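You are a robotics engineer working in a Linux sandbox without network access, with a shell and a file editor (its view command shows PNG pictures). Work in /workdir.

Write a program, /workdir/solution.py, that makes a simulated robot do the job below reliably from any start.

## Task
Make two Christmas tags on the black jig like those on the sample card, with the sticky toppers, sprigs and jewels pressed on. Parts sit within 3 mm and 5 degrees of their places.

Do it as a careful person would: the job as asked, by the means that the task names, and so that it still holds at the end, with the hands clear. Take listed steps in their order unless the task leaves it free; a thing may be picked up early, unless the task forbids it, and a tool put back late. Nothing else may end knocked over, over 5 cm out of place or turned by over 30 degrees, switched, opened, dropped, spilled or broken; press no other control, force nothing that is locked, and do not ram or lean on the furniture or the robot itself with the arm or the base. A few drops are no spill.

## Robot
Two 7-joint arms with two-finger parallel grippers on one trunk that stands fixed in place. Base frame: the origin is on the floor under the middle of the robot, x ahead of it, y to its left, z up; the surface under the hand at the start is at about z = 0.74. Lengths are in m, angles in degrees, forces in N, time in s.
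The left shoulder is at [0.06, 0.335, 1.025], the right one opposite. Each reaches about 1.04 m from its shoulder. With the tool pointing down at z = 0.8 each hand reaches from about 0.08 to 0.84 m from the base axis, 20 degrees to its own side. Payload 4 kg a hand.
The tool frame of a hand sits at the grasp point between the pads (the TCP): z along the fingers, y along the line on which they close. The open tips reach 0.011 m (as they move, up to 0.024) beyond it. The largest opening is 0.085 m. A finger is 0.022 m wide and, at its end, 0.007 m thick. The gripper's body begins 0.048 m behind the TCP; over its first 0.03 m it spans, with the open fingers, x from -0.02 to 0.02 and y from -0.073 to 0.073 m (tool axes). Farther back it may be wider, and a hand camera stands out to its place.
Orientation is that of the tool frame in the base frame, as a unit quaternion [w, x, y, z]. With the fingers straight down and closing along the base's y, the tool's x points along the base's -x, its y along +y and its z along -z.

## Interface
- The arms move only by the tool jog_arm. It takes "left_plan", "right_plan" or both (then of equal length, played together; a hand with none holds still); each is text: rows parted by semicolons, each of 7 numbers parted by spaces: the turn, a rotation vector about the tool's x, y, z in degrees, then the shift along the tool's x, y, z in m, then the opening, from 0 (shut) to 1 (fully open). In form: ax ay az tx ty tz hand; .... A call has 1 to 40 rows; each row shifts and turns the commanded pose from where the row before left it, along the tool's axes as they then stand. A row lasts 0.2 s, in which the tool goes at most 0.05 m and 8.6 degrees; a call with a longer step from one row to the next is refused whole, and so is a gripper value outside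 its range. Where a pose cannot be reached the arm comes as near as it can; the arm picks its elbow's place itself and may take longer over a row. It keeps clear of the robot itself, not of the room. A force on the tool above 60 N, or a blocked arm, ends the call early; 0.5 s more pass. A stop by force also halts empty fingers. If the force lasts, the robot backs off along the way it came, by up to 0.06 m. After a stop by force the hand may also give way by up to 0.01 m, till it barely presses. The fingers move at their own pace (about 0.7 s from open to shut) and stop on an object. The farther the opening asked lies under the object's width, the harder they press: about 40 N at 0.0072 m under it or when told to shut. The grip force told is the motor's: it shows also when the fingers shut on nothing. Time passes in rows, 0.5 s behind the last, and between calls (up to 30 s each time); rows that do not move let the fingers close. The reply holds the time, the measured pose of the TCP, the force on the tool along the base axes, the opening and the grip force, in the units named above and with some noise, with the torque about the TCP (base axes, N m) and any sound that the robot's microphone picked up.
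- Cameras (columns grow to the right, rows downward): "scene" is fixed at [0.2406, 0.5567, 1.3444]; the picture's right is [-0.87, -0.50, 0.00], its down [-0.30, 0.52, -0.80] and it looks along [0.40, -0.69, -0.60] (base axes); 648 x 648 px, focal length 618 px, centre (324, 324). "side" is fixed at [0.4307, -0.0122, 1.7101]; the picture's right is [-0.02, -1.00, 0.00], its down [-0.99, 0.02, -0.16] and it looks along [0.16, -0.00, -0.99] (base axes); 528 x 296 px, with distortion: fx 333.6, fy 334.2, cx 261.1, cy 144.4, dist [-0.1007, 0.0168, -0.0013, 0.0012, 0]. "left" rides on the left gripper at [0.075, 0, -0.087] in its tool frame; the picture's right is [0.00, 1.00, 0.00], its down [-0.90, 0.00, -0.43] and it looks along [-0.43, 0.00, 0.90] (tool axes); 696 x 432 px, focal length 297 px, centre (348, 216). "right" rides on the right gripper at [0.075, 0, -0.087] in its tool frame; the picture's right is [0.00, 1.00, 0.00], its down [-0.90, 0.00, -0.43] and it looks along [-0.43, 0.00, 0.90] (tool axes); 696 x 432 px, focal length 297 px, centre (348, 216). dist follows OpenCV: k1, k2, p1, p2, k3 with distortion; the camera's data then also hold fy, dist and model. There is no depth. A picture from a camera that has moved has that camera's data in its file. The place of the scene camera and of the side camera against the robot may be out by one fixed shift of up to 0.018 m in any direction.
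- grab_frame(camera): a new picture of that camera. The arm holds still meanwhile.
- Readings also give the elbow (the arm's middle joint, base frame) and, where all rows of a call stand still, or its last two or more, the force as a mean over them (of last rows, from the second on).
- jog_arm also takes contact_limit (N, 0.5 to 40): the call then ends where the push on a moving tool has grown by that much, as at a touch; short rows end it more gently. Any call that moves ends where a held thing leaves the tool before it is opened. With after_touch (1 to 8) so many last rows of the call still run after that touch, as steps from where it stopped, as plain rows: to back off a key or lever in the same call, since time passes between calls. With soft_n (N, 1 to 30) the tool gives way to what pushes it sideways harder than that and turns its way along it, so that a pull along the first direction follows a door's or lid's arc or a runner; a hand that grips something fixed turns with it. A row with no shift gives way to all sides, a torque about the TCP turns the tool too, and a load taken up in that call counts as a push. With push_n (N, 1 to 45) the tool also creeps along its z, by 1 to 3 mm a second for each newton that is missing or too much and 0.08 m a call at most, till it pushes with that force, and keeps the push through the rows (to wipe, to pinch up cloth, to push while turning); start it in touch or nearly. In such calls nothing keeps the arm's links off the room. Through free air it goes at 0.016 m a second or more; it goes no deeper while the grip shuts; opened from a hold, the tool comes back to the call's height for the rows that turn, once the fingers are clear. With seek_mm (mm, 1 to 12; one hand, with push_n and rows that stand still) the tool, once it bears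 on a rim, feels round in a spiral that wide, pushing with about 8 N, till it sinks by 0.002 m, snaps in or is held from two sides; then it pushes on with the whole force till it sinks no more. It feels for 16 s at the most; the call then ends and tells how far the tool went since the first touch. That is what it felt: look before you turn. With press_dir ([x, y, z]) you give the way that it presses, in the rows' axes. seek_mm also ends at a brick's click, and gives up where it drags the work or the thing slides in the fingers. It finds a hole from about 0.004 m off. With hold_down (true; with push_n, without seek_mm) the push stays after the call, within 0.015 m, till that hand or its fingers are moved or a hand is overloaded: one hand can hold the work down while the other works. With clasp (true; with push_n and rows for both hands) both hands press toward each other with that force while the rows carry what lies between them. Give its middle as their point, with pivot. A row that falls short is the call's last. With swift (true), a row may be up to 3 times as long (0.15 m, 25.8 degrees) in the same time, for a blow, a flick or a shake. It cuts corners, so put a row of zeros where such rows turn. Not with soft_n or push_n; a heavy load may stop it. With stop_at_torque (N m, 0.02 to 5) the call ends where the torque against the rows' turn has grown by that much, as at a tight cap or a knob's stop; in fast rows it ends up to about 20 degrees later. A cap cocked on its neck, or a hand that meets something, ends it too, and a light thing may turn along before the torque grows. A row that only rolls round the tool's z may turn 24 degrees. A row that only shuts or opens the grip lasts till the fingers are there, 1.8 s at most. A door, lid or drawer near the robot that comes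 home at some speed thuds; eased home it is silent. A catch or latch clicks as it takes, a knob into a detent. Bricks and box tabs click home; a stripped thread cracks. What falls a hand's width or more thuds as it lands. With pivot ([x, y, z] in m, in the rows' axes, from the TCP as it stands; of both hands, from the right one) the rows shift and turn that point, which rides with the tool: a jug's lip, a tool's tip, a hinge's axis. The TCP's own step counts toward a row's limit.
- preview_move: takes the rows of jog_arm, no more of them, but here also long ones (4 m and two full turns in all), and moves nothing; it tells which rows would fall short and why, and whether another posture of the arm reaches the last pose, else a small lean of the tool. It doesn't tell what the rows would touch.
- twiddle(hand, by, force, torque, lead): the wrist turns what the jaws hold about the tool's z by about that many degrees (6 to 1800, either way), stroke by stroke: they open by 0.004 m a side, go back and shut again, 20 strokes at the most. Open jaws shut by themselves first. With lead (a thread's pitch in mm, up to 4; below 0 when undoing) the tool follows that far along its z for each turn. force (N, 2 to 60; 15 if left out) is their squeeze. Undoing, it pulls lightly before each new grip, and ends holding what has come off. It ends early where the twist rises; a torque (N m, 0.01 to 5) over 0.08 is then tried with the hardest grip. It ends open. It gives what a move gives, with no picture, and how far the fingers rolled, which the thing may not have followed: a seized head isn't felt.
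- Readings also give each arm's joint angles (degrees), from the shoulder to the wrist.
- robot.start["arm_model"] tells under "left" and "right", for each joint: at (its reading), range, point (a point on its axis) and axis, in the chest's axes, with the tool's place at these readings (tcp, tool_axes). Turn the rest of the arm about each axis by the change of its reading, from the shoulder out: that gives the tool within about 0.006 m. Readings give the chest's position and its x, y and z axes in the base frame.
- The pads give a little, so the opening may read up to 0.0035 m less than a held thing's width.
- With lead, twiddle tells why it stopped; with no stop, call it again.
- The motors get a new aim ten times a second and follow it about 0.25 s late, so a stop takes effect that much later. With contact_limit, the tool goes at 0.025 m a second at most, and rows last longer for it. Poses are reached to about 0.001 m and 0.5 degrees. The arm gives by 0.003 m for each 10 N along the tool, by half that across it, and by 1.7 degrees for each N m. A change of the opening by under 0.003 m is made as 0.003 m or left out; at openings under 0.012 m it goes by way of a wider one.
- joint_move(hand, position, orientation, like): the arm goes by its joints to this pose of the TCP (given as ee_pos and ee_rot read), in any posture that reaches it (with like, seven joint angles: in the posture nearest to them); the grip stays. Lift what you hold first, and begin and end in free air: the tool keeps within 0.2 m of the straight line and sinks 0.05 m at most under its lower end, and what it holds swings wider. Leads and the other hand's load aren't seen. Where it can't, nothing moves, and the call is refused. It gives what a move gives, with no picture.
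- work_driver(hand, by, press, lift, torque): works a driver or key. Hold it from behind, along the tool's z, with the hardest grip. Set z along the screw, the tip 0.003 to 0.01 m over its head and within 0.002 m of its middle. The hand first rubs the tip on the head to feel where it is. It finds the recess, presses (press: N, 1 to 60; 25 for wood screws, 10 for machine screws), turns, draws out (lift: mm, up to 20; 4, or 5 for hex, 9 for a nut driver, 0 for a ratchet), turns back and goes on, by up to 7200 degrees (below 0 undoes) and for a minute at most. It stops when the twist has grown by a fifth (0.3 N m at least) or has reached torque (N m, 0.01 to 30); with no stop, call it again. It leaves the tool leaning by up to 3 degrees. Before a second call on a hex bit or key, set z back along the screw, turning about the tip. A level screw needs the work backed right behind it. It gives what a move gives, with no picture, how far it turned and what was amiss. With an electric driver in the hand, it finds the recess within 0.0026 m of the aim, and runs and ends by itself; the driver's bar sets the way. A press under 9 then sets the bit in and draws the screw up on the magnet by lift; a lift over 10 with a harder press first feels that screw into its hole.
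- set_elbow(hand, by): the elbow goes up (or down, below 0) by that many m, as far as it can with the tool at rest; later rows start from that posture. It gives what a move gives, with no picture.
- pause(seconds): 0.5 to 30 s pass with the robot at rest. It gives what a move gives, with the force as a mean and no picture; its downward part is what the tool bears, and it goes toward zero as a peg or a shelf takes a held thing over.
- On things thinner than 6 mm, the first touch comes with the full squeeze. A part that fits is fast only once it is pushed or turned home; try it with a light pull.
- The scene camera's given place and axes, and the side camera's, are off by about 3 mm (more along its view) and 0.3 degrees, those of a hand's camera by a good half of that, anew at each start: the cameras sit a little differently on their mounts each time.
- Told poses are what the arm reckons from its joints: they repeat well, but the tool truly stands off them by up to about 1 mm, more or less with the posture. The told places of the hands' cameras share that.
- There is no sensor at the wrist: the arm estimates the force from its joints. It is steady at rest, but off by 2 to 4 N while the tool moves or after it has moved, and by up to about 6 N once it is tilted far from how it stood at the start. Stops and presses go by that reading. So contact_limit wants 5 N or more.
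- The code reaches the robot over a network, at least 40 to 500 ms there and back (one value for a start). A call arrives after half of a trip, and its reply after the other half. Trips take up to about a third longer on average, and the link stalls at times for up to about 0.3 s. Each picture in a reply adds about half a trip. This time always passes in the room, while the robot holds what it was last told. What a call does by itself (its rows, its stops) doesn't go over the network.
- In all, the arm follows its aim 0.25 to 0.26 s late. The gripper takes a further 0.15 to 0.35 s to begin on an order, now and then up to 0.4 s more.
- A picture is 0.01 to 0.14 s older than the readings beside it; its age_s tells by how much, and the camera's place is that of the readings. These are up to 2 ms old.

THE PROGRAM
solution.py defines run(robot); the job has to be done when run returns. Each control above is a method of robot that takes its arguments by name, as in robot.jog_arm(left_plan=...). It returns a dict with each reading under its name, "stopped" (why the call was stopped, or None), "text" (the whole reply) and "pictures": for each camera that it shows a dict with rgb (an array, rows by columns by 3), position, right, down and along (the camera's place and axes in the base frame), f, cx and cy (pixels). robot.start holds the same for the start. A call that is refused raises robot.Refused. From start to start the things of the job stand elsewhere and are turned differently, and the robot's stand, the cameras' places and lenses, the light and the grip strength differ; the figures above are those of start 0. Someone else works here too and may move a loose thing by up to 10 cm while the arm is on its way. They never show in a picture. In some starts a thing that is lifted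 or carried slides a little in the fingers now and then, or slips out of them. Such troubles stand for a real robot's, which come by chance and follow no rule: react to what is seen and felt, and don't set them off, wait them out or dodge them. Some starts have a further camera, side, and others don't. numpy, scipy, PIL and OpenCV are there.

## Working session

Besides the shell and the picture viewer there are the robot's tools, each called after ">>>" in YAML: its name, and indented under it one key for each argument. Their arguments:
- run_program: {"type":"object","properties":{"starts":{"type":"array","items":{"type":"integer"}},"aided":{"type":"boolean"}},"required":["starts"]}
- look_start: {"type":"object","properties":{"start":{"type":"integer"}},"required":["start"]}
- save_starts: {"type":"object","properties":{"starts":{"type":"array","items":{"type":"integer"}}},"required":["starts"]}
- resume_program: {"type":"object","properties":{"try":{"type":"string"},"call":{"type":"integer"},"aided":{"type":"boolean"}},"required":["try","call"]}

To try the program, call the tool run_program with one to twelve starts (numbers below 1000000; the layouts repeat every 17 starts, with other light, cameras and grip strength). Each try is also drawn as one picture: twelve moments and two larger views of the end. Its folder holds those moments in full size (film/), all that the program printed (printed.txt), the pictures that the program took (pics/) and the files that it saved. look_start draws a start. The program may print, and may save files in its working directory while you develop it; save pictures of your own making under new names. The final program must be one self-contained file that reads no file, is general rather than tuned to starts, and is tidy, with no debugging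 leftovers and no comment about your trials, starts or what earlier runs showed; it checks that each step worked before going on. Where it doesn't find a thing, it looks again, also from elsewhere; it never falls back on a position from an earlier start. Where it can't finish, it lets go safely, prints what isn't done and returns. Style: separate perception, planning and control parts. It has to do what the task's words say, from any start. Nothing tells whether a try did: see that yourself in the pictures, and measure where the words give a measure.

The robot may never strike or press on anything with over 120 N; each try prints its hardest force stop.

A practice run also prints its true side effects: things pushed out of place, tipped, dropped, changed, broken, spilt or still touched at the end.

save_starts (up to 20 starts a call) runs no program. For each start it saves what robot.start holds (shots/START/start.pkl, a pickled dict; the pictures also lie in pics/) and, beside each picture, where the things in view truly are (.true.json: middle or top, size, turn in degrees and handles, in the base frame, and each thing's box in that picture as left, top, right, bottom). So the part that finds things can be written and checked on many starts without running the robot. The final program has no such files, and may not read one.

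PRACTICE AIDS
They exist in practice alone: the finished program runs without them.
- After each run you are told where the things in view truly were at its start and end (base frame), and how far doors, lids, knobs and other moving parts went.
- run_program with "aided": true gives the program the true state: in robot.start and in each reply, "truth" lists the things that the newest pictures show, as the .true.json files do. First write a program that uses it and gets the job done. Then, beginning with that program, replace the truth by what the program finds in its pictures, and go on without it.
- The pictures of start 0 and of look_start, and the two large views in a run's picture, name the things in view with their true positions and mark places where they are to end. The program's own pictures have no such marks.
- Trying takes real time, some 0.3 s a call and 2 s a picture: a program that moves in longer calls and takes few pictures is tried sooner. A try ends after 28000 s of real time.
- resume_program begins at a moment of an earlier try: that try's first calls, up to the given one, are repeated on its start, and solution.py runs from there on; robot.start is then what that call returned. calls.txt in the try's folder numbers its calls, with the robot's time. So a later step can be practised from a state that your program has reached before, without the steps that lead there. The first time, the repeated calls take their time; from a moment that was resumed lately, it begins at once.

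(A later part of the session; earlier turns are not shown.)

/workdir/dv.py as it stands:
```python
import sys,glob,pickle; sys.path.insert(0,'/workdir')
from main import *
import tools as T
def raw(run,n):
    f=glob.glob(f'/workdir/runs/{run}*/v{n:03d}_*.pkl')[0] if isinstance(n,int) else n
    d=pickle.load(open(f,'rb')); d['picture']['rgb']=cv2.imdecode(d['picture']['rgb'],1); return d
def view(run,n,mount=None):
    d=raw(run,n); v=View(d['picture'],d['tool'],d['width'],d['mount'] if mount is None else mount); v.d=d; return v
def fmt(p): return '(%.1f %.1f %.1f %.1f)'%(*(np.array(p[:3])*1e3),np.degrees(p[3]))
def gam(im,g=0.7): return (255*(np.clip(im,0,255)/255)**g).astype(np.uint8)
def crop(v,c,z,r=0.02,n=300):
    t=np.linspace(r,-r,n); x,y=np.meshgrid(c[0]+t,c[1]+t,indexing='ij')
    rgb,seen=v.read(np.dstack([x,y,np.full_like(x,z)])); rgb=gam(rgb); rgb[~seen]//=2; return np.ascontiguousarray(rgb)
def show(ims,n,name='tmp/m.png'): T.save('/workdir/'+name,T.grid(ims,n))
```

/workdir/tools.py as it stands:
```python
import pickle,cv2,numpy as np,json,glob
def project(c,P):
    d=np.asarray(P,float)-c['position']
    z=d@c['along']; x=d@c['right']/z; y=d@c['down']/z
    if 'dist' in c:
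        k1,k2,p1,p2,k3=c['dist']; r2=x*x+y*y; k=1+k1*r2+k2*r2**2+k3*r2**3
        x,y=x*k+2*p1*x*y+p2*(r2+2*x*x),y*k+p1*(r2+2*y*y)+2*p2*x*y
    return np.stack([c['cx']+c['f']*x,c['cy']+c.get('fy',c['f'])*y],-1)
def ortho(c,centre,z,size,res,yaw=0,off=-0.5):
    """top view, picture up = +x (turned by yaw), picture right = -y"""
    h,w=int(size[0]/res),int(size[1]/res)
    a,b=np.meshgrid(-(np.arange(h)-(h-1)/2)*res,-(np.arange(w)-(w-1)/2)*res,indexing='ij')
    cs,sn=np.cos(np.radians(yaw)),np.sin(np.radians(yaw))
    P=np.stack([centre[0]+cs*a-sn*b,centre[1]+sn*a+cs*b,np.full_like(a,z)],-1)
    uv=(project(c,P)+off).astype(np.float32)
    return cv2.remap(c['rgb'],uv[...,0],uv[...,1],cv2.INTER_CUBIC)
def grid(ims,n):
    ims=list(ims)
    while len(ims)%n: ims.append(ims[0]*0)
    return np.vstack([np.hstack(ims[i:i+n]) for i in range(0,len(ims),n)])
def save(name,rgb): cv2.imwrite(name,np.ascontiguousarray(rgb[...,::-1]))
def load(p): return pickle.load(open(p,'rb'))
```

```bash
cd /workdir; head -60 runs/009_start2/printed.txt | cut -c1-220
```

```text
jig (575.1 -71.8 740.0 -0.0)
sample card (735.7 -72.4 740.0 -0.0)
      touch at 780.0 (to 760.0) (576.3 -114.5 780.0 0.0) [1.7, -0.4, 2.4]
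      touch at 780.1 (to 774.3) (576.2 -114.7 780.1 0.0) [-0.2, 0.8, 3.6]
      track v3 jig rel (0.6 -0.6 0.0 -0.0) abs (575.7 -72.4 740.0 -0.1) q 0.99 
      track v4 jig rel (-0.6 -6.0 0.0 -0.1) abs (574.6 -77.8 740.0 -0.1) q 0.99 
calib right h 0.1 mount [ 0.6 -2.7 -0. ] jig (575.1 -75.1 740.0 -0.1) t 32.4
sample v7 [('burgundy tag', '(0.0 -43.0 16.0 0.0)'), ('gold topper', '(-4.2 0.3 2.0 -1.2)'), ('gold jewel', '(-40.9 6.1 2.0 0.0)'), ('gold jewel', '(31.2 14.1 2.0 0.0)'), ('gold jewel', '(-29.0 -17.2 2.0 0.0)')]
      touch at 780.5 (to 760.0) (574.3 -32.3 780.5 -0.1) [0.2, 0.5, -0.3]
      touch at 780.5 (to 774.6) (575.1 -32.7 780.5 -0.1) [-0.4, 0.0, -0.1]
      track v8 jig rel (1.4 1.5 0.0 -0.1) abs (576.5 -73.6 740.0 -0.2) q 0.66 
      track v9 jig rel (-0.9 -0.0 0.0 0.0) abs (574.2 -75.1 740.0 -0.1) q 0.72 
calib left h 0.5 mount [ 0.8 -0.7  3.1] jig (575.3 -74.4 740.0 -0.1) t 72.4
sample v12 [('rainbow tag', '(0.0 43.0 16.0 0.0)'), ('berry sprig', '(-40.7 8.3 2.0 0.0)'), ('fir sprig', '(31.0 3.2 2.0 8.2)'), ('white topper', '(-4.0 -0.1 2.0 -0.1)'), ('silver jewel', '(-30.8 -18.1 2.0 0.0)')]
== burgundy tag (575.3 -117.4 756.0 -0.1) t 85.2 cpu 12
      tri (717.3 -294.6 761.6 0.7) q ['0.92', '0.96']
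   approach v15 (717.2 -294.1 762.0 0.6) -> ('(717.0 -294.8 762.0 0.6)', 'grip', '(0.0 0.0 16.4 0.0)', 'pitch 0 spin 0', 'off', '(0.0 0.0 0.0 0.0)') TRUE [0.717, -0.294] z0 0.762 yaw 1.0 tilt 0
   grasp True want 58.0 got 58.1 force 17.1 at (716.7 -294.5 778.9 0.8) j [-8.1, 66.0, -31.2, 51.8, 30.5, 68.7, 163.0]
      track v16 burgundy tag rel (-4.1 0.1 0.0 0.2) abs (571.4 -116.5 768.5 -0.2) q 0.56 TRUE [0.575, -0.116] z0 0.766 yaw 0.0 tilt 0
      touch at 779.8 (to 775.9) (579.5 -117.0 779.8 -0.5) [0.0, -1.0, 2.1]
      touch at 779.6 (to 766.9) (579.0 -117.0 779.6 -0.5) [1.6, -0.2, 2.2]
      touch at 778.1 (to 766.9) (579.6 -116.6 778.1 0.3) [-1.1, -0.5, 1.0]
      touch at 778.1 (to 766.9) (579.5 -118.0 778.1 -0.2) [0.7, -0.7, 2.0]
      touch at 778.0 (to 766.9) (579.9 -117.3 778.0 -0.2) [0.2, -0.4, 1.5]
      touch at 777.9 (to 775.9) (578.2 -117.2 777.9 -0.2) [0.7, 0.4, 3.0]
      touch at 777.9 (to 766.9) (578.3 -117.1 777.9 -0.2) [0.4, 0.7, 2.3]
burgundy tag: it would not go down in its place
      touch at 777.9 (to 759.4) (578.6 -117.1 777.9 -0.2) [-0.8, -0.9, 0.5]
      tri (578.2 -118.3 761.6 0.5) q ['0.88', '0.67']
   approach v19 (579.5 -116.2 762.0 -1.4) -> ('(578.0 -117.7 762.0 0.9)', 'grip', '(0.0 0.0 16.4 0.0)', 'pitch 0 spin 0', 'off', '(0.0 0.0 0.0 0.0)') TRUE [0.578, -0.117] z0 0.756 yaw 0.0 tilt 4
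   grasp False want 58.0 got 53.3 force 0.0 at (577.6 -118.1 777.7 1.1) j [5.4, 54.6, -31.1, 80.7, 31.3, 53.1, 136.5]
burgundy tag: the fingers did not close on it
      tri (579.2 -114.0 759.0 4.5) q ['0.79', '0.73']
   approach v22 (579.8 -112.9 762.0 3.0) -> ('(579.2 -114.0 759.0 4.5)', 'grip', '(0.0 0.0 19.9 0.0)', 'pitch 0 spin 0', 'off', '(0.0 0.0 0.0 0.0)') TRUE [0.579, -0.114] z0 0.756 yaw 4.0 tilt 4
   grasp False want 58.0 got 53.3 force 0.2 at (579.5 -114.4 779.4 4.8) j [5.4, 55.0, -32.1, 79.9, 32.2, 53.9, 139.5]
burgundy tag: the fingers did not close on it
      tri (578.9 -112.7 759.8 6.4) q ['0.81', '0.68']
   approach v25 (579.6 -111.3 762.0 5.0) -> ('(578.3 -112.5 762.0 6.1)', 'grip', '(0.0 0.0 16.4 0.0)', 'pitch 0 spin 0', 'off', '(0.0 0.0 0.0 0.0)') TRUE [0.579, -0.112] z0 0.756 yaw 6.0 tilt 4
      STOP t=235.2 stopped in row 1 (right hand): the held thing left the tool; the commanded pose is now the measured one
   grasp False want 58.0 got 53.3 force 0.1 at (578.2 -112.6 778.2 6.1) j [5.3, 55.3, -32.7, 79.8, 32.6, 54.2, 140.3]
burgundy tag: the fingers did not close on it
      tri (578.0 -110.2 758.9 9.1) q ['0.79', '0.73']
   approach v28 (579.1 -108.5 762.0 7.9) -> ('(578.0 -110.2 758.9 9.1)', 'grip', '(0.0 0.0 19.9 0.0)', 'pitch 0 spin 0', 'off', '(0.0 0.0 0.0 0.0)') TRUE [0.578, -0.11] z0 0.756 yaw 9.0 tilt 4
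   grasp True want 58.0 got 58.1 force 19.3 at (578.7 -110.3 778.0 8.8) j [5.6, 55.6, -33.1, 79.3, 33.4, 54.9, 142.3]
      track v29 burgundy tag rel (0.0 -0.4 0.0 -0.4) abs (574.4 -118.2 767.0 -0.2) q 0.71 TRUE [0.575, -0.118] z0 0.764 yaw 0.0 tilt 3
      STOP t=275.8 stopped in row 6 (right hand): the force on the tool passed its limit at 60 N (the readings are from after the stop); the commanded pose is now the measured one
      touch at 778.7 (to 769.1) (576.2 -120.8 778.7 -0.3) [0.7, -0.4, 3.0]
burgundy tag: it slipped from the fingers
      tri (571.2 -120.3 755.5 -0.1) q ['0.17', '0.37']
   approach v32 (574.8 -115.5 762.0 0.1) -> None TRUE [0.574, -0.118] z0 0.756 yaw 0.0 tilt 0
      tri (574.1 -117.8 755.9 0.1) q ['0.96', '0.94']
   approach v38 (576.2 -117.0 762.0 -0.5) -> ('(574.1 -117.8 755.9 0.1)', 'grip', '(0.0 0.0 19.9 0.0)', 'pitch 0 spin 0', 'off', '(0.0 0.0 0.0 0.0)') TRUE [0.574, -0.118] z0 0.756 yaw 0.0 tilt 0
   grasp False want 58.0 got 53.5 force 2.0 at (575.0 -119.3 778.1 -0.3) j [5.3, 54.8, -32.0, 80.5, 32.3, 54.2, 134.2]
burgundy tag: the fingers did not close on it
== rainbow tag (575.4 -31.4 756.0 -0.1) t 377.6 cpu 92
      tri (663.5 131.8 762.3 -8.6) q ['0.94', '1.00']
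   approach v41 (663.6 131.4 762.0 -8.5) -> ('(663.7 131.8 762.0 -8.6)', 'grip', '(0.0 0.0 16.4 0.0)', 'pitch 0 spin 0', 'off', '(0.0 0.0 0.0 0.0)') TRUE [0.664, 0.131] z0 0.762 yaw -8.0 tilt 0
   grasp True want 58.0 got 58.1 force 16.0 at (664.0 131.6 778.5 -8.5) j [3.5, 64.1, -36.2, 59.4, 35.1, 65.9, 151.5]
      track v42 rainbow tag rel (0.3 -0.6 0.0 0.1) abs (574.8 -32.4 768.1 -0.5) q 0.99 TRUE [0.575, -0.033] z0 0.768 yaw 0.0 tilt 0
      touch at 772.8 (to 766.5) (575.9 -31.7 772.8 0.1) [-0.9, 0.7, -0.2]
```

```bash
cd /workdir && grep -n -v "approach\|  tri" runs/009_start3/printed.txt | sed -n 1,75p | cut -c1-200
```

```text
1:jig (627.1 23.6 740.0 0.2)
2:sample card (786.1 26.1 740.0 -0.2)
3:      touch at 780.5 (to 760.0) (628.7 -20.4 780.5 -0.1) [-0.2, -1.4, 0.6]
4:      touch at 780.5 (to 774.7) (628.4 -20.1 780.5 -0.1) [-1.9, 0.6, 1.2]
5:      track v3 jig rel (0.8 0.0 0.0 0.0) abs (627.8 23.6 740.0 0.2) q 0.99 
6:      track v4 jig rel (-4.5 2.4 0.0 -0.0) abs (622.6 25.9 740.0 0.2) q 0.95 
7:calib right h 0.5 mount [2.3 1.2 0.9] jig (625.3 24.8 740.0 0.1) t 41.3
8:sample v7 [('burgundy tag', '(0.0 -43.0 16.0 0.0)'), ('gold topper', '(-4.1 0.3 2.0 -1.0)'), ('gold jewel', '(-28.4 -16.9 2.0 0.0)'), ('gold jewel', '(-40.5 6.1 2.0 0.0)'), ('gold jewel', '(31.7 14.
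9:      touch at 780.0 (to 760.0) (623.6 68.0 780.0 0.1) [-2.6, 1.8, -1.0]
10:      touch at 779.8 (to 773.9) (623.7 67.8 779.8 0.1) [-2.0, 0.0, -3.1]
11:      track v8 jig rel (0.9 1.5 0.0 0.0) abs (626.2 26.3 740.0 0.2) q 0.71 
12:      track v9 jig rel (-1.6 -0.7 0.0 0.0) abs (623.6 24.0 740.0 0.2) q 0.63 
13:calib left h -0.2 mount [ 0.2 -1.1  3.6] jig (624.7 25.2 740.0 0.2) t 77.2
14:sample v12 [('rainbow tag', '(0.0 43.0 16.0 0.0)'), ('berry sprig', '(-40.8 8.3 2.0 -0.0)'), ('fir sprig', '(30.7 3.2 2.0 8.3)'), ('white topper', '(-4.2 0.0 2.0 -0.0)'), ('silver jewel', '(-30.7 -
15:== burgundy tag (624.8 -17.8 756.0 0.2) t 87.9 cpu 12
18:   grasp True want 58.0 got 58.1 force 18.2 at (790.3 -192.3 778.6 4.8) j [3.6, 73.1, -31.4, 34.0, 33.3, 69.7, 163.2]
19:      track v16 burgundy tag rel (0.3 0.6 0.0 -0.1) abs (624.6 -17.5 766.5 0.4) q 0.89 TRUE [0.624, -0.017] z0 0.766 yaw 0.0 tilt 0
20:      touch at 772.6 (to 766.6) (622.1 -17.5 772.6 -0.4) [-2.0, 0.4, 1.0]
21:      track v17 burgundy tag rel (0.1 0.3 0.0 -0.2) abs (624.9 -17.5 756.0 -0.0) q 0.98 TRUE [0.625, -0.017] z0 0.756 yaw 0.0 tilt 0
22:== rainbow tag (624.5 68.2 756.0 0.2) t 129.5 cpu 18
25:   grasp True want 58.0 got 58.1 force 17.5 at (726.1 254.1 778.7 3.4) j [-3.5, 68.1, -31.2, 46.3, 30.7, 71.9, 156.7]
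26:      track v21 rainbow tag rel (0.0 0.2 0.0 -0.2) abs (623.7 68.8 766.2 0.2) q 0.97 TRUE [0.624, 0.069] z0 0.766 yaw 0.0 tilt 0
27:      touch at 772.5 (to 766.7) (625.2 67.5 772.5 0.1) [-1.9, 1.5, -2.8]
28:      track v22 rainbow tag rel (0.4 -0.4 0.0 -0.2) abs (624.9 67.8 756.0 -0.0) q 0.98 TRUE [0.625, 0.068] z0 0.756 yaw 0.0 tilt 0
29:== gold topper on the burgundy tag (620.9 -17.3 758.0 -1.1) t 166.4 cpu 24
32:   grasp True want 39.5 got 40.8 force 18.5 at (651.4 -175.4 785.6 4.2) j [-0.7, 60.6, -34.9, 66.0, 34.3, 63.3, 148.9]
33:      track v26 gold topper rel (-0.4 0.1 0.0 -0.1) abs (619.9 -17.8 767.3 -0.9) q 0.67 TRUE [0.62, -0.018] z0 0.767 yaw 0.0 tilt 0
34:      track v27 gold topper rel (-0.1 0.2 0.0 -0.1) abs (620.5 -16.6 760.9 -1.0) q 0.67 TRUE [0.621, -0.017] z0 0.761 yaw 0.0 tilt 0
35:      touch at 781.3 (to 775.6) (632.1 -22.0 781.3 -0.7) [-1.0, -0.4, 0.9]
36:      track v28 burgundy tag rel (0.3 0.1 0.0 -0.2) abs (625.1 -17.7 756.0 -0.0) q 0.97 TRUE [0.625, -0.017] z0 0.756 yaw 0.0 tilt 0
37:      track v28 gold topper rel (0.6 -0.4 0.0 0.3) abs (621.7 -17.9 758.0 -0.7) q 0.83 TRUE [0.622, -0.018] z0 0.758 yaw 0.0 tilt 0
38:      touch at 786.9 (to 781.4) (624.2 -17.0 786.9 -0.2) [-1.1, -0.4, 1.0]
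39:   push 18.7 N z 786.7
40:== berry sprig on the rainbow tag (584.1 76.1 758.0 -0.1) t 215.6 cpu 31
43:   grasp True want 15.2 got 15.3 force 18.8 at (711.0 177.8 786.4 93.3) j [8.2, 64.2, -14.0, 48.5, 13.7, 68.2, 67.2]
44:      track v32 berry sprig rel (-0.1 0.2 0.0 0.2) abs (582.3 77.0 769.8 -0.2) q 0.66 TRUE [0.583, 0.077] z0 0.77 yaw -1.0 tilt 0
45:      track v33 berry sprig rel (-0.2 -0.3 0.0 -0.6) abs (583.8 74.7 760.9 -0.8) q 0.67 TRUE [0.584, 0.075] z0 0.761 yaw -1.0 tilt 0
46:      touch at 782.3 (to 776.4) (584.4 74.8 782.3 89.8) [-0.5, 0.3, -1.4]
47:      track v34 rainbow tag rel (0.4 -0.3 0.0 -0.2) abs (624.9 67.8 756.0 0.0) q 0.98 TRUE [0.625, 0.068] z0 0.756 yaw 0.0 tilt 0
48:      track v34 berry sprig rel (0.1 1.1 0.0 0.0) abs (584.2 77.2 758.0 -0.0) q 0.94 TRUE [0.585, 0.077] z0 0.758 yaw 0.0 tilt 0
49:      touch at 786.8 (to 781.0) (584.8 76.9 786.8 -0.1) [-1.3, -0.7, -2.1]
50:   push 17.2 N z 786.4
51:== fir sprig on the rainbow tag (655.6 71.1 758.0 8.3) t 264.4 cpu 37
54:   grasp True want 32.8 got 33.7 force 17.8 at (763.7 184.1 787.3 4.4) j [5.3, 71.9, -28.8, 34.1, 29.8, 74.4, 153.9]
55:      track v38 fir sprig rel (-0.1 0.0 0.0 0.0) abs (655.3 71.0 768.1 8.1) q 0.78 TRUE [0.656, 0.07] z0 0.768 yaw 8.0 tilt 0
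56:      track v39 fir sprig rel (0.0 -0.3 0.0 0.2) abs (655.4 71.4 761.3 8.4) q 0.84 TRUE [0.656, 0.071] z0 0.761 yaw 8.0 tilt 0
57:      touch at 782.9 (to 777.3) (654.1 70.6 782.9 8.6) [-1.6, -0.1, -1.3]
58:      track v40 rainbow tag rel (0.8 -0.0 0.0 -0.2) abs (625.3 68.2 756.0 -0.0) q 0.98 TRUE [0.625, 0.068] z0 0.756 yaw 0.0 tilt 0
59:      track v40 fir sprig rel (-0.2 0.2 0.0 -0.2) abs (655.8 71.5 758.0 8.1) q 0.92 TRUE [0.656, 0.071] z0 0.758 yaw 8.0 tilt 0
60:      touch at 787.2 (to 781.0) (655.8 70.4 787.2 0.1) [-2.1, 1.1, -2.9]
61:   push 18.3 N z 786.3
62:== white topper on the rainbow tag (621.1 68.2 758.0 -0.1) t 308.3 cpu 44
65:   grasp True want 40.1 got 40.5 force 17.5 at (588.6 208.2 784.9 3.8) j [-4.6, 52.8, -32.1, 83.7, 32.2, 53.1, 139.2]
66:      track v44 white topper rel (0.6 0.5 0.0 0.2) abs (621.8 68.5 768.8 0.1) q 0.53 TRUE [0.622, 0.068] z0 0.769 yaw 0.0 tilt 0
67:      track v45 white topper rel (-0.1 -0.1 0.0 0.0) abs (620.6 67.3 760.5 0.2) q 0.54 TRUE [0.621, 0.067] z0 0.761 yaw 0.0 tilt 0
68:      touch at 780.9 (to 774.9) (631.6 63.8 780.9 -0.3) [0.0, 0.7, -3.6]
69:      track v46 rainbow tag rel (0.7 -0.4 0.0 -0.1) abs (625.2 67.7 756.0 0.1) q 0.97 TRUE [0.626, 0.067] z0 0.756 yaw 0.0 tilt 0
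70:      track v46 white topper rel (0.5 0.5 0.0 -0.5) abs (621.5 68.2 758.0 -0.5) q 0.89 TRUE [0.622, 0.068] z0 0.758 yaw 0.0 tilt 0
71:      touch at 786.8 (to 781.4) (623.2 69.2 786.8 0.1) [-1.7, 0.4, -2.1]
72:   push 17.0 N z 786.4
73:== gold jewel on the burgundy tag (596.7 -34.6 758.0 -0.0) t 353.2 cpu 51
76:   grasp True want 11.9 got 11.6 force 18.4 at (820.5 -115.9 788.4 -4.8) j [12.8, 73.8, -24.9, 30.2, 33.6, 64.2, 147.0]
77:      track v50 gold jewel rel (-0.7 1.5 0.0 0.0) abs (595.7 -33.3 768.5 0.1) q 0.36 TRUE [0.596, -0.035] z0 0.769 yaw 253.0 tilt 0
78:gold jewel on the burgundy tag: it was not seen between the fingers
79:      touch at 784.6 (to 764.2) (597.9 -33.9 784.6 -116.8) [-2.5, -1.6, -0.5]
82:   grasp True want 11.9 got 11.6 force 19.1 at (759.6 -123.9 787.5 21.8) j [7.1, 77.0, -49.7, 28.3, 48.5, 80.1, 173.3]
83:      track v54 gold jewel rel (-6.3 -3.1 0.0 0.0) abs (590.4 -37.0 768.9 0.3) q 0.72 TRUE [0.596, -0.033] z0 0.769 yaw 1.0 tilt 0
84:      touch at 788.9 (to 777.5) (595.5 -33.4 788.9 18.0) [-0.3, -0.5, 2.7]
85:      touch at 788.2 (to 777.5) (595.7 -32.1 788.2 17.8) [-0.6, -0.7, 0.8]
86:      touch at 787.0 (to 777.5) (596.6 -33.9 787.0 17.8) [-0.8, -0.8, 1.6]
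87:      track v55 gold jewel rel (-2.6 -1.9 0.0 0.0) abs (595.2 -36.5 761.7 -0.3) q 0.66 TRUE [0.597, -0.034] z0 0.758 yaw 254.0 tilt 0
88:gold jewel on the burgundy tag: the right arm did not get there (None)
89:      touch at 787.3 (to 764.2) (599.9 -32.6 787.3 17.6) [-0.6, -1.3, 2.1]
94:   grasp True want 11.9 got 11.9 force 18.3 at (707.9 -126.9 786.7 13.1) j [5.0, 71.1, -43.5, 43.0, 42.0, 76.6, 159.2]
95:      track v62 gold jewel rel (-3.3 -0.4 0.0 0.0) abs (593.4 -35.4 767.3 0.0) q 0.53 TRUE [0.596, -0.034] z0 0.768 yaw 1.0 tilt 0
```

```bash
cd /workdir && grep -n -v "  tri\|-> None" runs/009_start4/printed.txt | sed -n 12,95p | cut -c1-210
```

```text
12:      track v9 jig rel (-2.1 0.7 0.0 0.1) abs (572.7 -124.3 740.0 -0.0) q 0.88 
13:calib left h -0.2 mount [1.4 0.5 2.6] jig (574.6 -124.8 740.0 0.0) t 67.8
14:sample v13 [('rainbow tag', '(0.0 43.0 16.0 0.0)'), ('berry sprig', '(-40.8 8.3 2.0 0.0)'), ('fir sprig', '(30.6 3.2 2.0 8.2)'), ('white topper', '(-4.2 -0.1 2.0 -0.0)'), ('silver jewel', '(-30.8 -18.0 2.0 0
15:== burgundy tag (574.7 -167.8 756.0 0.0) t 89.9 cpu 18
17:   approach v16 (614.8 -357.2 762.0 -11.4) -> ('(614.6 -357.9 762.0 -11.5)', 'grip', '(0.0 0.0 16.4 0.0)', 'pitch 0 spin 0', 'off', '(0.0 0.0 0.0 0.0)') TRUE [0.615, -0.358] z0 0.762 yaw -11.0 tilt 0
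18:   grasp True want 58.0 got 57.6 force 19.1 at (614.8 -358.2 778.2 -11.7) j [-19.0, 54.1, -30.1, 81.1, 30.7, 53.1, 148.9]
19:      track v17 burgundy tag rel (-0.5 -0.5 0.0 -0.6) abs (574.3 -169.3 766.5 -0.4) q 0.93 TRUE [0.575, -0.169] z0 0.767 yaw 0.0 tilt 1
20:      touch at 772.2 (to 766.2) (575.5 -167.3 772.2 0.5) [0.2, 0.3, 1.5]
21:      track v18 burgundy tag rel (0.2 0.6 0.0 -0.1) abs (574.9 -167.2 756.0 -0.1) q 0.92 TRUE [0.576, -0.167] z0 0.756 yaw 0.0 tilt 0
22:== rainbow tag (574.6 -81.8 756.0 0.0) t 137.7 cpu 23
24:   approach v21 (674.4 81.6 762.0 -2.5) -> ('(674.9 81.9 762.0 -2.5)', 'grip', '(0.0 0.0 16.4 0.0)', 'pitch 0 spin 0', 'off', '(0.0 0.0 0.0 0.0)') TRUE [0.675, 0.081] z0 0.762 yaw -3.0 tilt 0
25:   grasp True want 58.0 got 58.0 force 19.4 at (674.6 82.0 778.5 -2.7) j [4.9, 72.7, -55.2, 50.3, 53.8, 76.4, 137.3]
26:      track v22 rainbow tag rel (-0.5 0.2 0.0 0.0) abs (576.0 -79.6 766.5 0.3) q 0.95 TRUE [0.576, -0.08] z0 0.766 yaw 0.0 tilt 1
27:      touch at 772.4 (to 766.5) (574.8 -81.5 772.4 0.1) [-1.8, 1.7, 3.6]
28:      track v23 rainbow tag rel (-0.4 0.3 0.0 0.2) abs (574.2 -81.5 756.0 0.2) q 0.99 TRUE [0.574, -0.082] z0 0.756 yaw 0.0 tilt 0
29:== gold topper on the burgundy tag (570.7 -167.0 758.0 -1.2) t 178.4 cpu 29
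31:   approach v26 (474.5 -294.7 762.0 -12.8) -> ('(474.0 -295.5 762.0 -12.7)', 'grip', '(10.0 -4.0 23.0 0.0)', 'pitch 0 spin 0', 'off', '(0.0 0.0 0.0 0.0)') TRUE [0.475, -0.296] z0 0.762 yaw -11.0 tilt 0
32:   grasp True want 39.5 got 40.9 force 16.5 at (482.8 -301.5 785.0 -13.1) j [-18.3, 42.4, -32.6, 109.3, 35.3, 38.5, 131.0]
33:      track v27 gold topper rel (-0.4 0.1 0.0 0.1) abs (570.5 -167.3 767.9 -1.3) q 0.60 TRUE [0.572, -0.168] z0 0.768 yaw 0.0 tilt 0
34:      track v28 gold topper rel (-0.4 -0.0 0.0 0.1) abs (570.1 -166.1 761.5 -1.2) q 0.60 TRUE [0.572, -0.167] z0 0.761 yaw 0.0 tilt 0
35:      touch at 781.1 (to 775.0) (580.9 -171.5 781.1 -1.8) [-0.7, -0.1, -0.2]
36:      track v29 burgundy tag rel (0.3 0.5 0.0 -0.0) abs (574.9 -167.3 756.0 -0.0) q 0.93 TRUE [0.576, -0.167] z0 0.756 yaw 0.0 tilt 0
37:      track v29 gold topper rel (-0.1 -0.4 0.0 -0.2) abs (570.7 -167.4 758.0 -1.4) q 0.83 TRUE [0.572, -0.168] z0 0.758 yaw 0.0 tilt 0
38:      touch at 786.7 (to 781.4) (572.9 -166.6 786.7 0.2) [-1.6, 1.5, 1.3]
39:   push 18.7 N z 786.5
40:== berry sprig on the rainbow tag (533.3 -73.4 758.0 0.2) t 228.8 cpu 36
42:   approach v32 (651.3 10.0 762.0 -2.8) -> ('(651.4 9.5 762.0 -3.0)', 'grip', '(-0.0 -2.0 24.6 90.0)', 'pitch 0 spin 0', 'off', '(0.0 0.0 0.0 0.0)') TRUE [0.652, 0.01] z0 0.762 yaw -3.0 tilt 0
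43:   grasp True want 15.2 got 15.1 force 17.1 at (651.3 7.8 786.6 86.7) j [16.9, 69.2, -38.2, 45.2, 37.1, 74.3, 49.2]
44:      track v33 berry sprig rel (-0.1 -0.7 0.0 0.6) abs (533.2 -74.1 767.5 1.0) q 0.57 TRUE [0.533, -0.073] z0 0.767 yaw 1.0 tilt 0
45:      track v34 berry sprig rel (-0.1 0.4 0.0 0.2) abs (532.9 -73.7 760.4 0.7) q 0.57 TRUE [0.533, -0.073] z0 0.76 yaw 1.0 tilt 0
46:      touch at 782.7 (to 776.6) (534.3 -74.4 782.7 89.6) [0.1, 0.2, 2.4]
47:      track v35 rainbow tag rel (-0.3 0.5 0.0 0.2) abs (574.3 -81.3 756.0 0.2) q 0.97 TRUE [0.574, -0.082] z0 0.756 yaw 0.0 tilt 0
48:      track v35 berry sprig rel (0.8 0.7 0.0 0.6) abs (534.2 -72.5 758.0 0.8) q 0.90 TRUE [0.534, -0.073] z0 0.758 yaw 1.0 tilt 0
49:      touch at 786.8 (to 781.0) (533.1 -73.0 786.8 -0.2) [-1.0, 0.8, 2.3]
50:   push 18.3 N z 786.5
51:== fir sprig on the rainbow tag (605.0 -78.0 758.0 8.3) t 279.6 cpu 43
53:   approach v38 (705.9 8.3 762.0 -2.4) -> ('(706.2 8.3 762.0 -2.2)', 'grip', '(-1.6 0.0 24.5 0.0)', 'pitch 4 spin 0', 'off', '(0.0 0.0 0.0 0.0)') TRUE [0.706, 0.008] z0 0.762 yaw -3.0 tilt 0
54:   grasp True want 32.8 got 33.7 force 16.4 at (704.5 8.6 786.7 -2.3) j [17.4, 76.1, -49.2, 31.4, 50.3, 80.0, 141.2]
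55:      track v39 fir sprig rel (-0.2 0.2 0.0 0.2) abs (604.0 -76.9 768.8 8.7) q 0.58 TRUE [0.604, -0.077] z0 0.769 yaw 8.0 tilt 0
56:      track v40 fir sprig rel (0.3 0.3 0.0 0.0) abs (604.5 -77.7 760.7 8.3) q 0.71 TRUE [0.605, -0.078] z0 0.761 yaw 8.0 tilt 0
57:      touch at 782.3 (to 776.7) (603.7 -78.6 782.3 7.9) [-0.7, -0.6, 4.0]
58:      track v41 rainbow tag rel (-0.3 0.8 0.0 0.0) abs (574.3 -80.9 756.0 0.1) q 0.98 TRUE [0.574, -0.081] z0 0.756 yaw 0.0 tilt 0
59:      track v41 fir sprig rel (-0.6 -0.2 0.0 -0.6) abs (604.4 -78.0 758.0 7.6) q 0.85 TRUE [0.604, -0.078] z0 0.758 yaw 8.0 tilt 0
60:      touch at 787.0 (to 781.0) (603.9 -78.2 787.0 -0.2) [0.6, 1.0, 2.3]
61:   push 17.7 N z 786.4
62:== white topper on the rainbow tag (570.1 -81.0 758.0 0.1) t 330.2 cpu 49
64:   approach v44 (523.8 55.5 762.0 -2.5) -> ('(523.1 55.4 762.0 -2.7)', 'grip', '(10.0 -4.1 22.9 0.0)', 'pitch 0 spin 0', 'off', '(0.0 0.0 0.0 0.0)') TRUE [0.523, 0.055] z0 0.762 yaw -3.0 tilt 0
65:   grasp True want 40.1 got 40.3 force 16.6 at (532.8 51.4 785.8 -2.5) j [5.1, 60.0, -50.6, 81.9, 49.4, 62.0, 117.1]
66:      track v45 white topper rel (0.3 0.3 0.0 -0.2) abs (570.6 -80.2 768.3 -0.2) q 0.47 TRUE [0.571, -0.08] z0 0.768 yaw 0.0 tilt 0
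67:      track v46 white topper rel (-0.2 0.1 0.0 0.0) abs (570.1 -81.2 761.4 0.2) q 0.46 TRUE [0.571, -0.081] z0 0.761 yaw 0.0 tilt 0
68:      touch at 781.7 (to 775.8) (580.0 -85.4 781.7 0.6) [0.7, -0.3, 2.4]
69:      track v47 rainbow tag rel (-0.3 0.5 0.0 -0.4) abs (574.3 -81.3 756.0 -0.3) q 0.99 TRUE [0.574, -0.081] z0 0.756 yaw 0.0 tilt 0
70:      track v47 white topper rel (0.2 0.4 0.0 0.1) abs (570.4 -81.0 758.0 -0.2) q 0.88 TRUE [0.571, -0.081] z0 0.758 yaw 0.0 tilt 0
71:      touch at 787.1 (to 781.4) (572.5 -79.8 787.1 -0.3) [0.3, 0.2, 2.6]
72:   push 18.0 N z 786.5
73:== gold jewel on the burgundy tag (606.3 -153.1 758.0 -0.0) t 375.8 cpu 57
84:   approach v65 (624.2 254.8 762.0 -12.7) -> ('(623.6 267.4 756.9 -12.7)', 'grip', '(0.3 -0.1 25.4 -27.0)', 'pitch 4 spin 36', 'off', '(0.0 0.0 0.0 0.0)') TRUE [0.556, -0.271] z0 0.762 yaw -11.0 tilt 0
85:      touch at 783.4 (to 774.3) (625.0 267.6 783.4 -3.9) [-0.7, 0.4, 4.1]
86:   grasp False want 12.0 got 6.5 force 0.1 at (624.9 267.7 784.1 -3.9) j [-19.4, 59.8, -50.4, 82.9, 52.4, 57.7, 140.9]
87:gold jewel on the burgundy tag: the fingers did not close on it
97:   approach v76 (623.7 263.5 762.0 -12.7) -> ('(623.2 267.4 756.9 -12.7)', 'grip', '(0.3 -0.1 25.4 -27.0)', 'pitch 4 spin 36', 'off', '(0.0 0.0 0.0 0.0)') TRUE [0.556, -0.271] z0 0.762 yaw -11.0 tilt 0
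98:      touch at 783.0 (to 774.3) (623.4 267.8 783.0 -3.3) [-1.4, -1.4, 3.5]
99:   grasp False want 12.0 got 8.5 force 0.1 at (624.2 267.3 783.3 -3.8) j [-18.4, 59.0, -48.3, 82.9, 50.6, 56.7, 141.8]
100:gold jewel on the burgundy tag: the fingers did not close on it
106:   approach v83 (706.4 359.4 762.0 -12.7) -> ('(717.7 374.4 746.4 -12.7)', 'grip', '(0.3 -0.1 25.4 -27.0)', 'pitch 4 spin 72', 'off', '(0.0 0.0 0.0 0.0)') TRUE [0.556, -0.271] z0 0.762 yaw -11.0 tilt 0
107:      touch at 778.7 (to 763.8) (718.4 373.6 778.7 32.2) [-1.0, 0.5, 3.4]
108:gold jewel on the burgundy tag: the fingers met something on the way down
115:   approach v91 (626.3 267.9 762.0 -12.7) -> ('(623.3 267.7 757.3 -12.7)', 'grip', '(0.3 -0.1 25.4 -27.0)', 'pitch 4 spin 36', 'off', '(0.0 0.0 0.0 0.0)') TRUE [0.556, -0.271] z0 0.762 yaw -11.0 tilt 0
116:      touch at 783.0 (to 774.7) (622.7 268.0 783.0 -3.6) [-0.3, -0.4, 4.1]
117:   grasp False want 12.0 got 6.8 force 0.1 at (623.9 268.0 783.6 -3.6) j [-17.0, 57.6, -44.8, 82.7, 46.8, 55.2, 144.1]
118:gold jewel on the burgundy tag: the fingers did not close on it
120:   approach v94 (708.2 429.1 762.0 -12.7) -> ('(716.4 443.5 747.2 -12.7)', 'grip', '(0.3 -0.1 25.4 -27.0)', 'pitch 4 spin 72', 'off', '(0.0 0.0 0.0 0.0)') TRUE [0.556, -0.271] z0 0.762 yaw -11.0 tilt 0
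121:      touch at 778.5 (to 775.6) (717.2 444.3 778.5 32.1) [-1.1, -0.5, 3.5]
122:      touch at 778.7 (to 764.6) (717.0 443.4 778.7 32.1) [-0.9, 0.2, 3.2]
123:gold jewel on the burgundy tag: the fingers met something on the way down
142:   approach v122 (623.9 255.4 762.0 -12.7) -> ('(623.7 267.4 756.8 -12.7)', 'grip', '(0.3 -0.1 25.4 -27.0)', 'pitch 4 spin 36', 'off', '(0.0 0.0 0.0 0.0)') TRUE [0.556, -0.271] z0 0.762 yaw -11.0 tilt 0
143:      touch at 783.3 (to 774.2) (624.0 267.2 783.3 -4.0) [0.0, -0.3, 4.2]
144:   grasp False want 12.0 got 7.6 force 0.0 at (624.0 267.4 784.4 -3.6) j [-17.6, 57.6, -45.8, 83.5, 48.3, 54.7, 142.7]
145:gold jewel on the burgundy tag: the fingers did not close on it
146:== gold jewel on the burgundy tag (534.0 -161.1 758.0 -0.0) t 959.2 cpu 347
147:gold jewel on the burgundy tag: the right arm did not get there (None)
164:gold jewel on the burgundy tag: it was not found within reach
181:gold jewel on the burgundy tag: it was not found within reach
199:gold jewel on the burgundy tag: it was not found within reach
```

```bash
cd /workdir && grep -n -v "  tri\|-> None" runs/009_start2/printed.txt | sed -n 50,112p | cut -c1-200; ls -la --time-style=full-iso runs/009_start*/film.png runs/009_start*/solution.py
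```

```text
59:      track v42 rainbow tag rel (0.3 -0.6 0.0 0.1) abs (574.8 -32.4 768.1 -0.5) q 0.99 TRUE [0.575, -0.033] z0 0.768 yaw 0.0 tilt 0
60:      touch at 772.8 (to 766.5) (575.9 -31.7 772.8 0.1) [-0.9, 0.7, -0.2]
61:      track v43 rainbow tag rel (0.3 -0.7 0.0 0.1) abs (575.8 -32.1 756.0 0.0) q 0.98 TRUE [0.575, -0.032] z0 0.756 yaw 0.0 tilt 0
62:== berry sprig on the rainbow tag (535.0 -23.9 758.0 0.0) t 417.0 cpu 99
64:   approach v46 (633.1 62.5 762.0 -8.6) -> ('(633.3 62.4 762.0 -8.6)', 'grip', '(-0.0 -2.0 24.6 90.0)', 'pitch 0 spin 0', 'off', '(0.0 0.0 0.0 0.0)') TRUE [0.633, 0.062] z0 0.762 yaw -8.0 tilt 0
65:   grasp True want 15.2 got 15.1 force 22.0 at (633.4 60.6 787.1 81.6) j [17.6, 59.5, -17.3, 60.2, 16.6, 62.4, 63.9]
66:      track v47 berry sprig rel (0.7 -0.2 0.0 -0.4) abs (535.0 -24.5 768.7 -0.5) q 0.58 TRUE [0.535, -0.024] z0 0.769 yaw 0.0 tilt 0
67:      track v48 berry sprig rel (-0.3 0.5 0.0 1.0) abs (534.4 -23.9 760.6 0.9) q 0.59 TRUE [0.534, -0.024] z0 0.761 yaw 0.0 tilt 0
68:      touch at 782.9 (to 777.1) (534.1 -26.1 782.9 90.0) [-0.4, 0.7, -0.3]
69:      track v49 rainbow tag rel (0.1 -0.4 0.0 0.1) abs (575.6 -31.8 756.0 0.0) q 0.98 TRUE [0.575, -0.032] z0 0.756 yaw 0.0 tilt 0
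70:      track v49 berry sprig rel (-0.8 -0.3 0.0 -0.6) abs (534.1 -23.8 758.0 -0.6) q 0.93 TRUE [0.534, -0.025] z0 0.758 yaw 0.0 tilt 0
71:      touch at 786.7 (to 781.0) (534.4 -24.4 786.7 -0.1) [-0.7, 0.9, -0.2]
72:   push 18.5 N z 786.3
73:== fir sprig on the rainbow tag (606.6 -28.6 758.0 8.2) t 469.6 cpu 106
75:   approach v52 (688.0 55.1 762.0 -8.3) -> ('(688.2 55.5 762.0 -8.7)', 'grip', '(0.0 0.0 23.8 0.0)', 'pitch 0 spin 0', 'off', '(0.0 0.0 0.0 0.0)') TRUE [0.688, 0.055] z0 0.762 yaw -8.0 tilt 0
76:   grasp True want 32.8 got 33.6 force 21.5 at (688.4 55.3 786.4 -8.8) j [14.4, 70.6, -33.5, 39.2, 32.1, 76.5, 153.4]
77:      track v53 fir sprig rel (0.2 0.1 0.0 0.6) abs (606.7 -28.2 768.7 8.3) q 0.86 TRUE [0.606, -0.029] z0 0.769 yaw 8.0 tilt 0
78:      track v54 fir sprig rel (0.3 -3.9 0.0 -0.6) abs (607.7 -32.6 760.9 7.7) q 0.81 TRUE [0.607, -0.03] z0 0.762 yaw 8.0 tilt 0
79:      touch at 781.9 (to 776.4) (605.6 -25.2 781.9 8.1) [0.1, 0.9, -0.2]
80:      track v55 rainbow tag rel (-0.9 -0.3 0.0 -0.0) abs (574.5 -31.7 756.0 -0.2) q 0.99 TRUE [0.574, -0.032] z0 0.756 yaw 0.0 tilt 0
81:      track v55 fir sprig rel (0.2 2.9 0.0 0.2) abs (605.4 -25.7 758.0 8.2) q 0.93 TRUE [0.605, -0.026] z0 0.758 yaw 8.0 tilt 0
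82:      touch at 787.0 (to 781.0) (605.4 -26.4 787.0 0.2) [0.0, 0.2, 0.0]
83:   push 17.9 N z 786.2
84:== white topper on the rainbow tag (570.5 -31.7 758.0 -0.3) t 521.8 cpu 113
86:   approach v58 (511.2 120.7 762.0 -8.6) -> ('(510.3 120.8 762.0 -8.7)', 'grip', '(10.0 -4.1 22.9 0.0)', 'pitch 0 spin 0', 'off', '(0.0 0.0 0.0 0.0)') TRUE [0.511, 0.12] z0 0.762 yaw -8.0 tilt 0
87:   grasp True want 40.1 got 40.3 force 20.7 at (519.5 115.0 785.1 -8.7) j [3.8, 50.7, -36.2, 91.8, 36.7, 50.0, 134.3]
88:      track v59 white topper rel (0.1 -0.6 0.0 -0.3) abs (569.8 -32.4 769.1 -0.8) q 0.48 TRUE [0.57, -0.033] z0 0.769 yaw 0.0 tilt 0
89:      track v60 white topper rel (0.1 0.2 0.0 0.0) abs (570.9 -31.9 761.1 -0.2) q 0.48 TRUE [0.571, -0.032] z0 0.761 yaw 0.0 tilt 0
90:      touch at 781.1 (to 775.1) (581.5 -36.6 781.1 0.1) [-1.0, -0.6, 8.1]
91:white topper on the rainbow tag: the left arm did not get there (None)
93:   approach v63 (571.7 -34.0 762.0 0.3) -> ('(571.5 -32.6 757.2 -0.1)', 'grip', '(10.0 -4.1 22.9 0.0)', 'pitch 0 spin 0', 'off', '(0.0 0.0 0.0 0.0)') TRUE [0.571, -0.033] z0 0.758 yaw 0.0 tilt 0
94:      touch at 779.4 (to 772.1) (581.1 -37.3 779.4 0.0) [0.0, -0.5, 0.9]
95:   grasp True want 40.1 got 40.3 force 16.9 at (581.2 -36.3 781.3 0.0) j [21.6, 63.6, -33.8, 58.7, 33.0, 66.1, 127.1]
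96:      track v64 white topper rel (-0.2 -0.0 0.0 0.1) abs (570.2 -31.0 768.6 0.0) q 0.48 TRUE [0.57, -0.032] z0 0.769 yaw 1.0 tilt 0
97:      track v65 white topper rel (0.2 -0.0 0.0 0.3) abs (571.3 -31.5 760.7 0.4) q 0.49 TRUE [0.571, -0.032] z0 0.761 yaw 1.0 tilt 0
98:      touch at 781.3 (to 775.3) (580.6 -35.9 781.3 -0.5) [0.1, 0.4, 0.3]
99:      track v66 rainbow tag rel (-0.8 -0.8 0.0 0.0) abs (574.6 -32.2 756.0 -0.1) q 0.99 TRUE [0.574, -0.033] z0 0.756 yaw 0.0 tilt 0
100:      track v66 white topper rel (0.1 0.3 0.0 0.1) abs (570.7 -32.0 758.0 -0.1) q 0.89 TRUE [0.571, -0.033] z0 0.758 yaw 0.0 tilt 0
101:      touch at 786.8 (to 781.4) (572.8 -31.2 786.8 0.1) [-0.8, 1.2, -0.4]
102:   push 17.4 N z 786.4
103:== silver jewel on the rainbow tag (543.8 -50.2 758.0 -0.1) t 616.5 cpu 127
105:   approach v69 (579.0 69.8 762.0 -8.7) -> ('(579.2 69.9 762.0 -8.7)', 'grip', '(0.0 0.0 24.7 126.0)', 'pitch 0 spin 252', 'off', '(-0.6 -0.4 0.0 0.0)') TRUE [0.579, 0.069] z0 0.762 yaw -8.0 tilt 
106:   grasp True want 11.9 got 11.5 force 19.1 at (579.0 69.8 787.3 9.1) j [10.1, 56.7, -33.3, 74.2, 32.5, 58.7, 122.5]
107:      STOP t=642.5 stopped in row 15 (left hand): the held thing left the tool; the commanded pose is now the measured one
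108:silver jewel on the rainbow tag: it slipped from the fingers
123:   approach v89 (594.8 219.3 762.0 -8.7) -> ('(600.5 240.6 739.6 -8.7)', 'grip', '(0.0 0.0 24.7 126.0)', 'pitch 0 spin 252', 'off', '(-0.6 -0.4 0.0 0.0)') TRUE [0.543, -0.046] z0 0.758 yaw 179.0 t
124:      touch at 780.2 (to 767.3) (600.1 240.1 780.2 9.2) [-0.1, -0.5, 0.2]
125:      touch at 780.0 (to 756.3) (599.5 240.8 780.0 9.3) [0.1, -0.8, -0.2]
126:silver jewel on the rainbow tag: the fingers met something on the way down
133:   approach v98 (593.2 308.7 762.0 -8.7) -> ('(599.4 320.7 740.2 -8.7)', 'grip', '(0.0 0.0 24.7 126.0)', 'pitch 0 spin 252', 'off', '(-0.6 -0.4 0.0 0.0)') TRUE [0.543, -0.046] z0 0.758 yaw 179.0 t
134:      touch at 779.9 (to 767.9) (599.2 320.8 779.9 9.4) [-1.1, 0.7, 0.3]
135:      touch at 779.9 (to 756.9) (599.4 320.6 779.9 9.4) [-0.8, 0.4, 0.0]
136:silver jewel on the rainbow tag: the fingers met something on the way down
153:   approach v119 (594.1 219.0 762.0 -8.7) -> ('(600.7 240.9 737.2 -8.7)', 'grip', '(0.0 0.0 24.7 126.0)', 'pitch 0 spin 252', 'off', '(-0.6 -0.4 0.0 0.0)') TRUE [0.543, -0.046] z0 0.758 yaw 179.0 
154:      touch at 780.2 (to 764.9) (601.5 240.4 780.2 9.2) [-1.0, -1.1, -0.9]
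155:      touch at 780.2 (to 753.9) (601.6 240.3 780.2 9.2) [-1.1, -1.3, -1.0]
156:silver jewel on the rainbow tag: the fingers met something on the way down
171:   approach v137 (594.5 219.3 762.0 -8.7) -> ('(600.6 240.9 738.6 -8.7)', 'grip', '(0.0 0.0 24.7 126.0)', 'pitch 0 spin 252', 'off', '(-0.6 -0.4 0.0 0.0)') TRUE [0.543, -0.046] z0 0.758 yaw 179.0 
172:      touch at 780.0 (to 766.3) (600.6 240.9 780.0 9.5) [-0.5, -1.0, 0.9]
173:      touch at 780.0 (to 755.3) (600.6 240.8 780.0 9.5) [-0.2, -0.6, 0.6]
174:silver jewel on the rainbow tag: the fingers met something on the way down
186:   approach v153 (594.5 219.6 762.0 -8.7) -> ('(600.4 240.8 738.9 -8.7)', 'grip', '(0.0 0.0 24.7 126.0)', 'pitch 0 spin 252', 'off', '(-0.6 -0.4 0.0 0.0)') TRUE [0.543, -0.046] z0 0.758 yaw 179.0 
187:      touch at 780.0 (to 766.6) (599.9 240.9 780.0 9.4) [0.2, -0.6, 0.3]
-rw-r--r-- 1 agent agent 1287374 1970-01-01 00:00:00.000000000 +0000 runs/009_start1/film.png
-rw-r--r-- 1 agent agent   67915 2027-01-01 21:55:27.234005144 +0000 runs/009_start1/solution.py
-rw-r--r-- 1 agent agent 1253051 1970-01-01 00:00:00.000000000 +0000 runs/009_start2/film.png
-rw-r--r-- 1 agent agent   67915 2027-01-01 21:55:26.752738997 +0000 runs/009_start2/solution.py
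-rw-r--r-- 1 agent agent 1209538 1970-01-01 00:00:00.000000000 +0000 runs/009_start3/film.png
-rw-r--r-- 1 agent agent   67915 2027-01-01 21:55:26.633766509 +0000 runs/009_start3/solution.py
-rw-r--r-- 1 agent agent 1276917 1970-01-01 00:00:00.000000000 +0000 runs/009_start4/film.png
-rw-r--r-- 1 agent agent   67915 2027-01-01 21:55:27.072164933 +0000 runs/009_start4/solution.py
```

```bash
cd /workdir && ls -la --time-style=full-iso runs/009_start1 | sed -n '2,12p;100,104p' | cut -c24-; sed -n 73,84p runs/009_start4/printed.txt | cut -c1-200; cat > tmp/c5.py <<'E'
from dv import *
ims=[gam(raw('009_start4',n)['picture']['rgb']) for n in (48,49,50,51)]+[gam(raw('009_start3',n)['picture']['rgb']) for n in (49,50)]
show(ims,2)
E
./py tmp/c5.py
```

```text
nt    4096 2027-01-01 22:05:33.555024704 +0000 .
nt    4096 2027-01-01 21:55:27.226995718 +0000 ..
nt    8306 1970-01-01 00:00:00.000000000 +0000 calls.txt
nt    4096 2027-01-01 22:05:33.519024702 +0000 film
nt 1287374 1970-01-01 00:00:00.000000000 +0000 film.png
nt   39652 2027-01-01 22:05:17.075023916 +0000 log.txt
nt   12288 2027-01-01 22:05:06.720565225 +0000 pics
nt   13957 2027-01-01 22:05:17.075023916 +0000 printed.txt
nt   67915 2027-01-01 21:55:27.234005144 +0000 solution.py
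nt    1676 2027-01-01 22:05:17.077187317 +0000 tasks.pkl
nt  451800 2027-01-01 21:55:33.969680551 +0000 v001_find_fixture.pkl
nt  472685 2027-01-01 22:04:39.632192480 +0000 v089_approach.pkl
nt  479898 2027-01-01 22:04:46.118093155 +0000 v090_sight_in_hand.pkl
nt  478773 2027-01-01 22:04:48.525729202 +0000 v091_sight_in_hand.pkl
nt  471862 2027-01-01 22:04:58.469146029 +0000 v092_sight_in_hand.pkl
nt  466659 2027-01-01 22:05:06.759732313 +0000 v093_inspect.pkl
== gold jewel on the burgundy tag (606.3 -153.1 758.0 -0.0) t 375.8 cpu 57
   approach v49 (555.2 -271.7 762.0 -12.7) -> None TRUE [0.556, -0.271] z0 0.762 yaw -11.0 tilt 0
   approach v50 (609.8 -282.7 762.0 -12.7) -> None TRUE [0.61, -0.282] z0 0.762 yaw -11.0 tilt 0
   approach v52 (664.1 -292.7 762.0 -12.7) -> None TRUE [0.664, -0.293] z0 0.762 yaw -11.0 tilt 0
   approach v54 (663.8 -293.3 762.0 -12.7) -> None TRUE [0.664, -0.293] z0 0.762 yaw -11.0 tilt 0
   approach v55 (609.8 -281.3 762.0 -12.7) -> None TRUE [0.61, -0.282] z0 0.762 yaw -11.0 tilt 0
   approach v57 (610.0 -281.9 762.0 -12.7) -> None TRUE [0.61, -0.282] z0 0.762 yaw -11.0 tilt 0
   approach v58 (555.5 -270.9 762.0 -12.7) -> None TRUE [0.556, -0.271] z0 0.762 yaw -11.0 tilt 0
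   approach v60 (663.2 -292.8 762.0 -12.7) -> None TRUE [0.664, -0.293] z0 0.762 yaw -11.0 tilt 0
   approach v62 (555.4 -271.9 762.0 -12.7) -> None TRUE [0.556, -0.271] z0 0.762 yaw -11.0 tilt 0
      tri (623.6 267.4 756.9 -12.7) q ['0.52', '0.62']
   approach v65 (624.2 254.8 762.0 -12.7) -> ('(623.6 267.4 756.9 -12.7)', 'grip', '(0.3 -0.1 25.4 -27.0)', 'pitch 4 spin 36', 'off', '(0.0 0.0 0.0 0.0)') TRUE [0.556, -0.271] z0 0.762 yaw -11.0 tilt 
```

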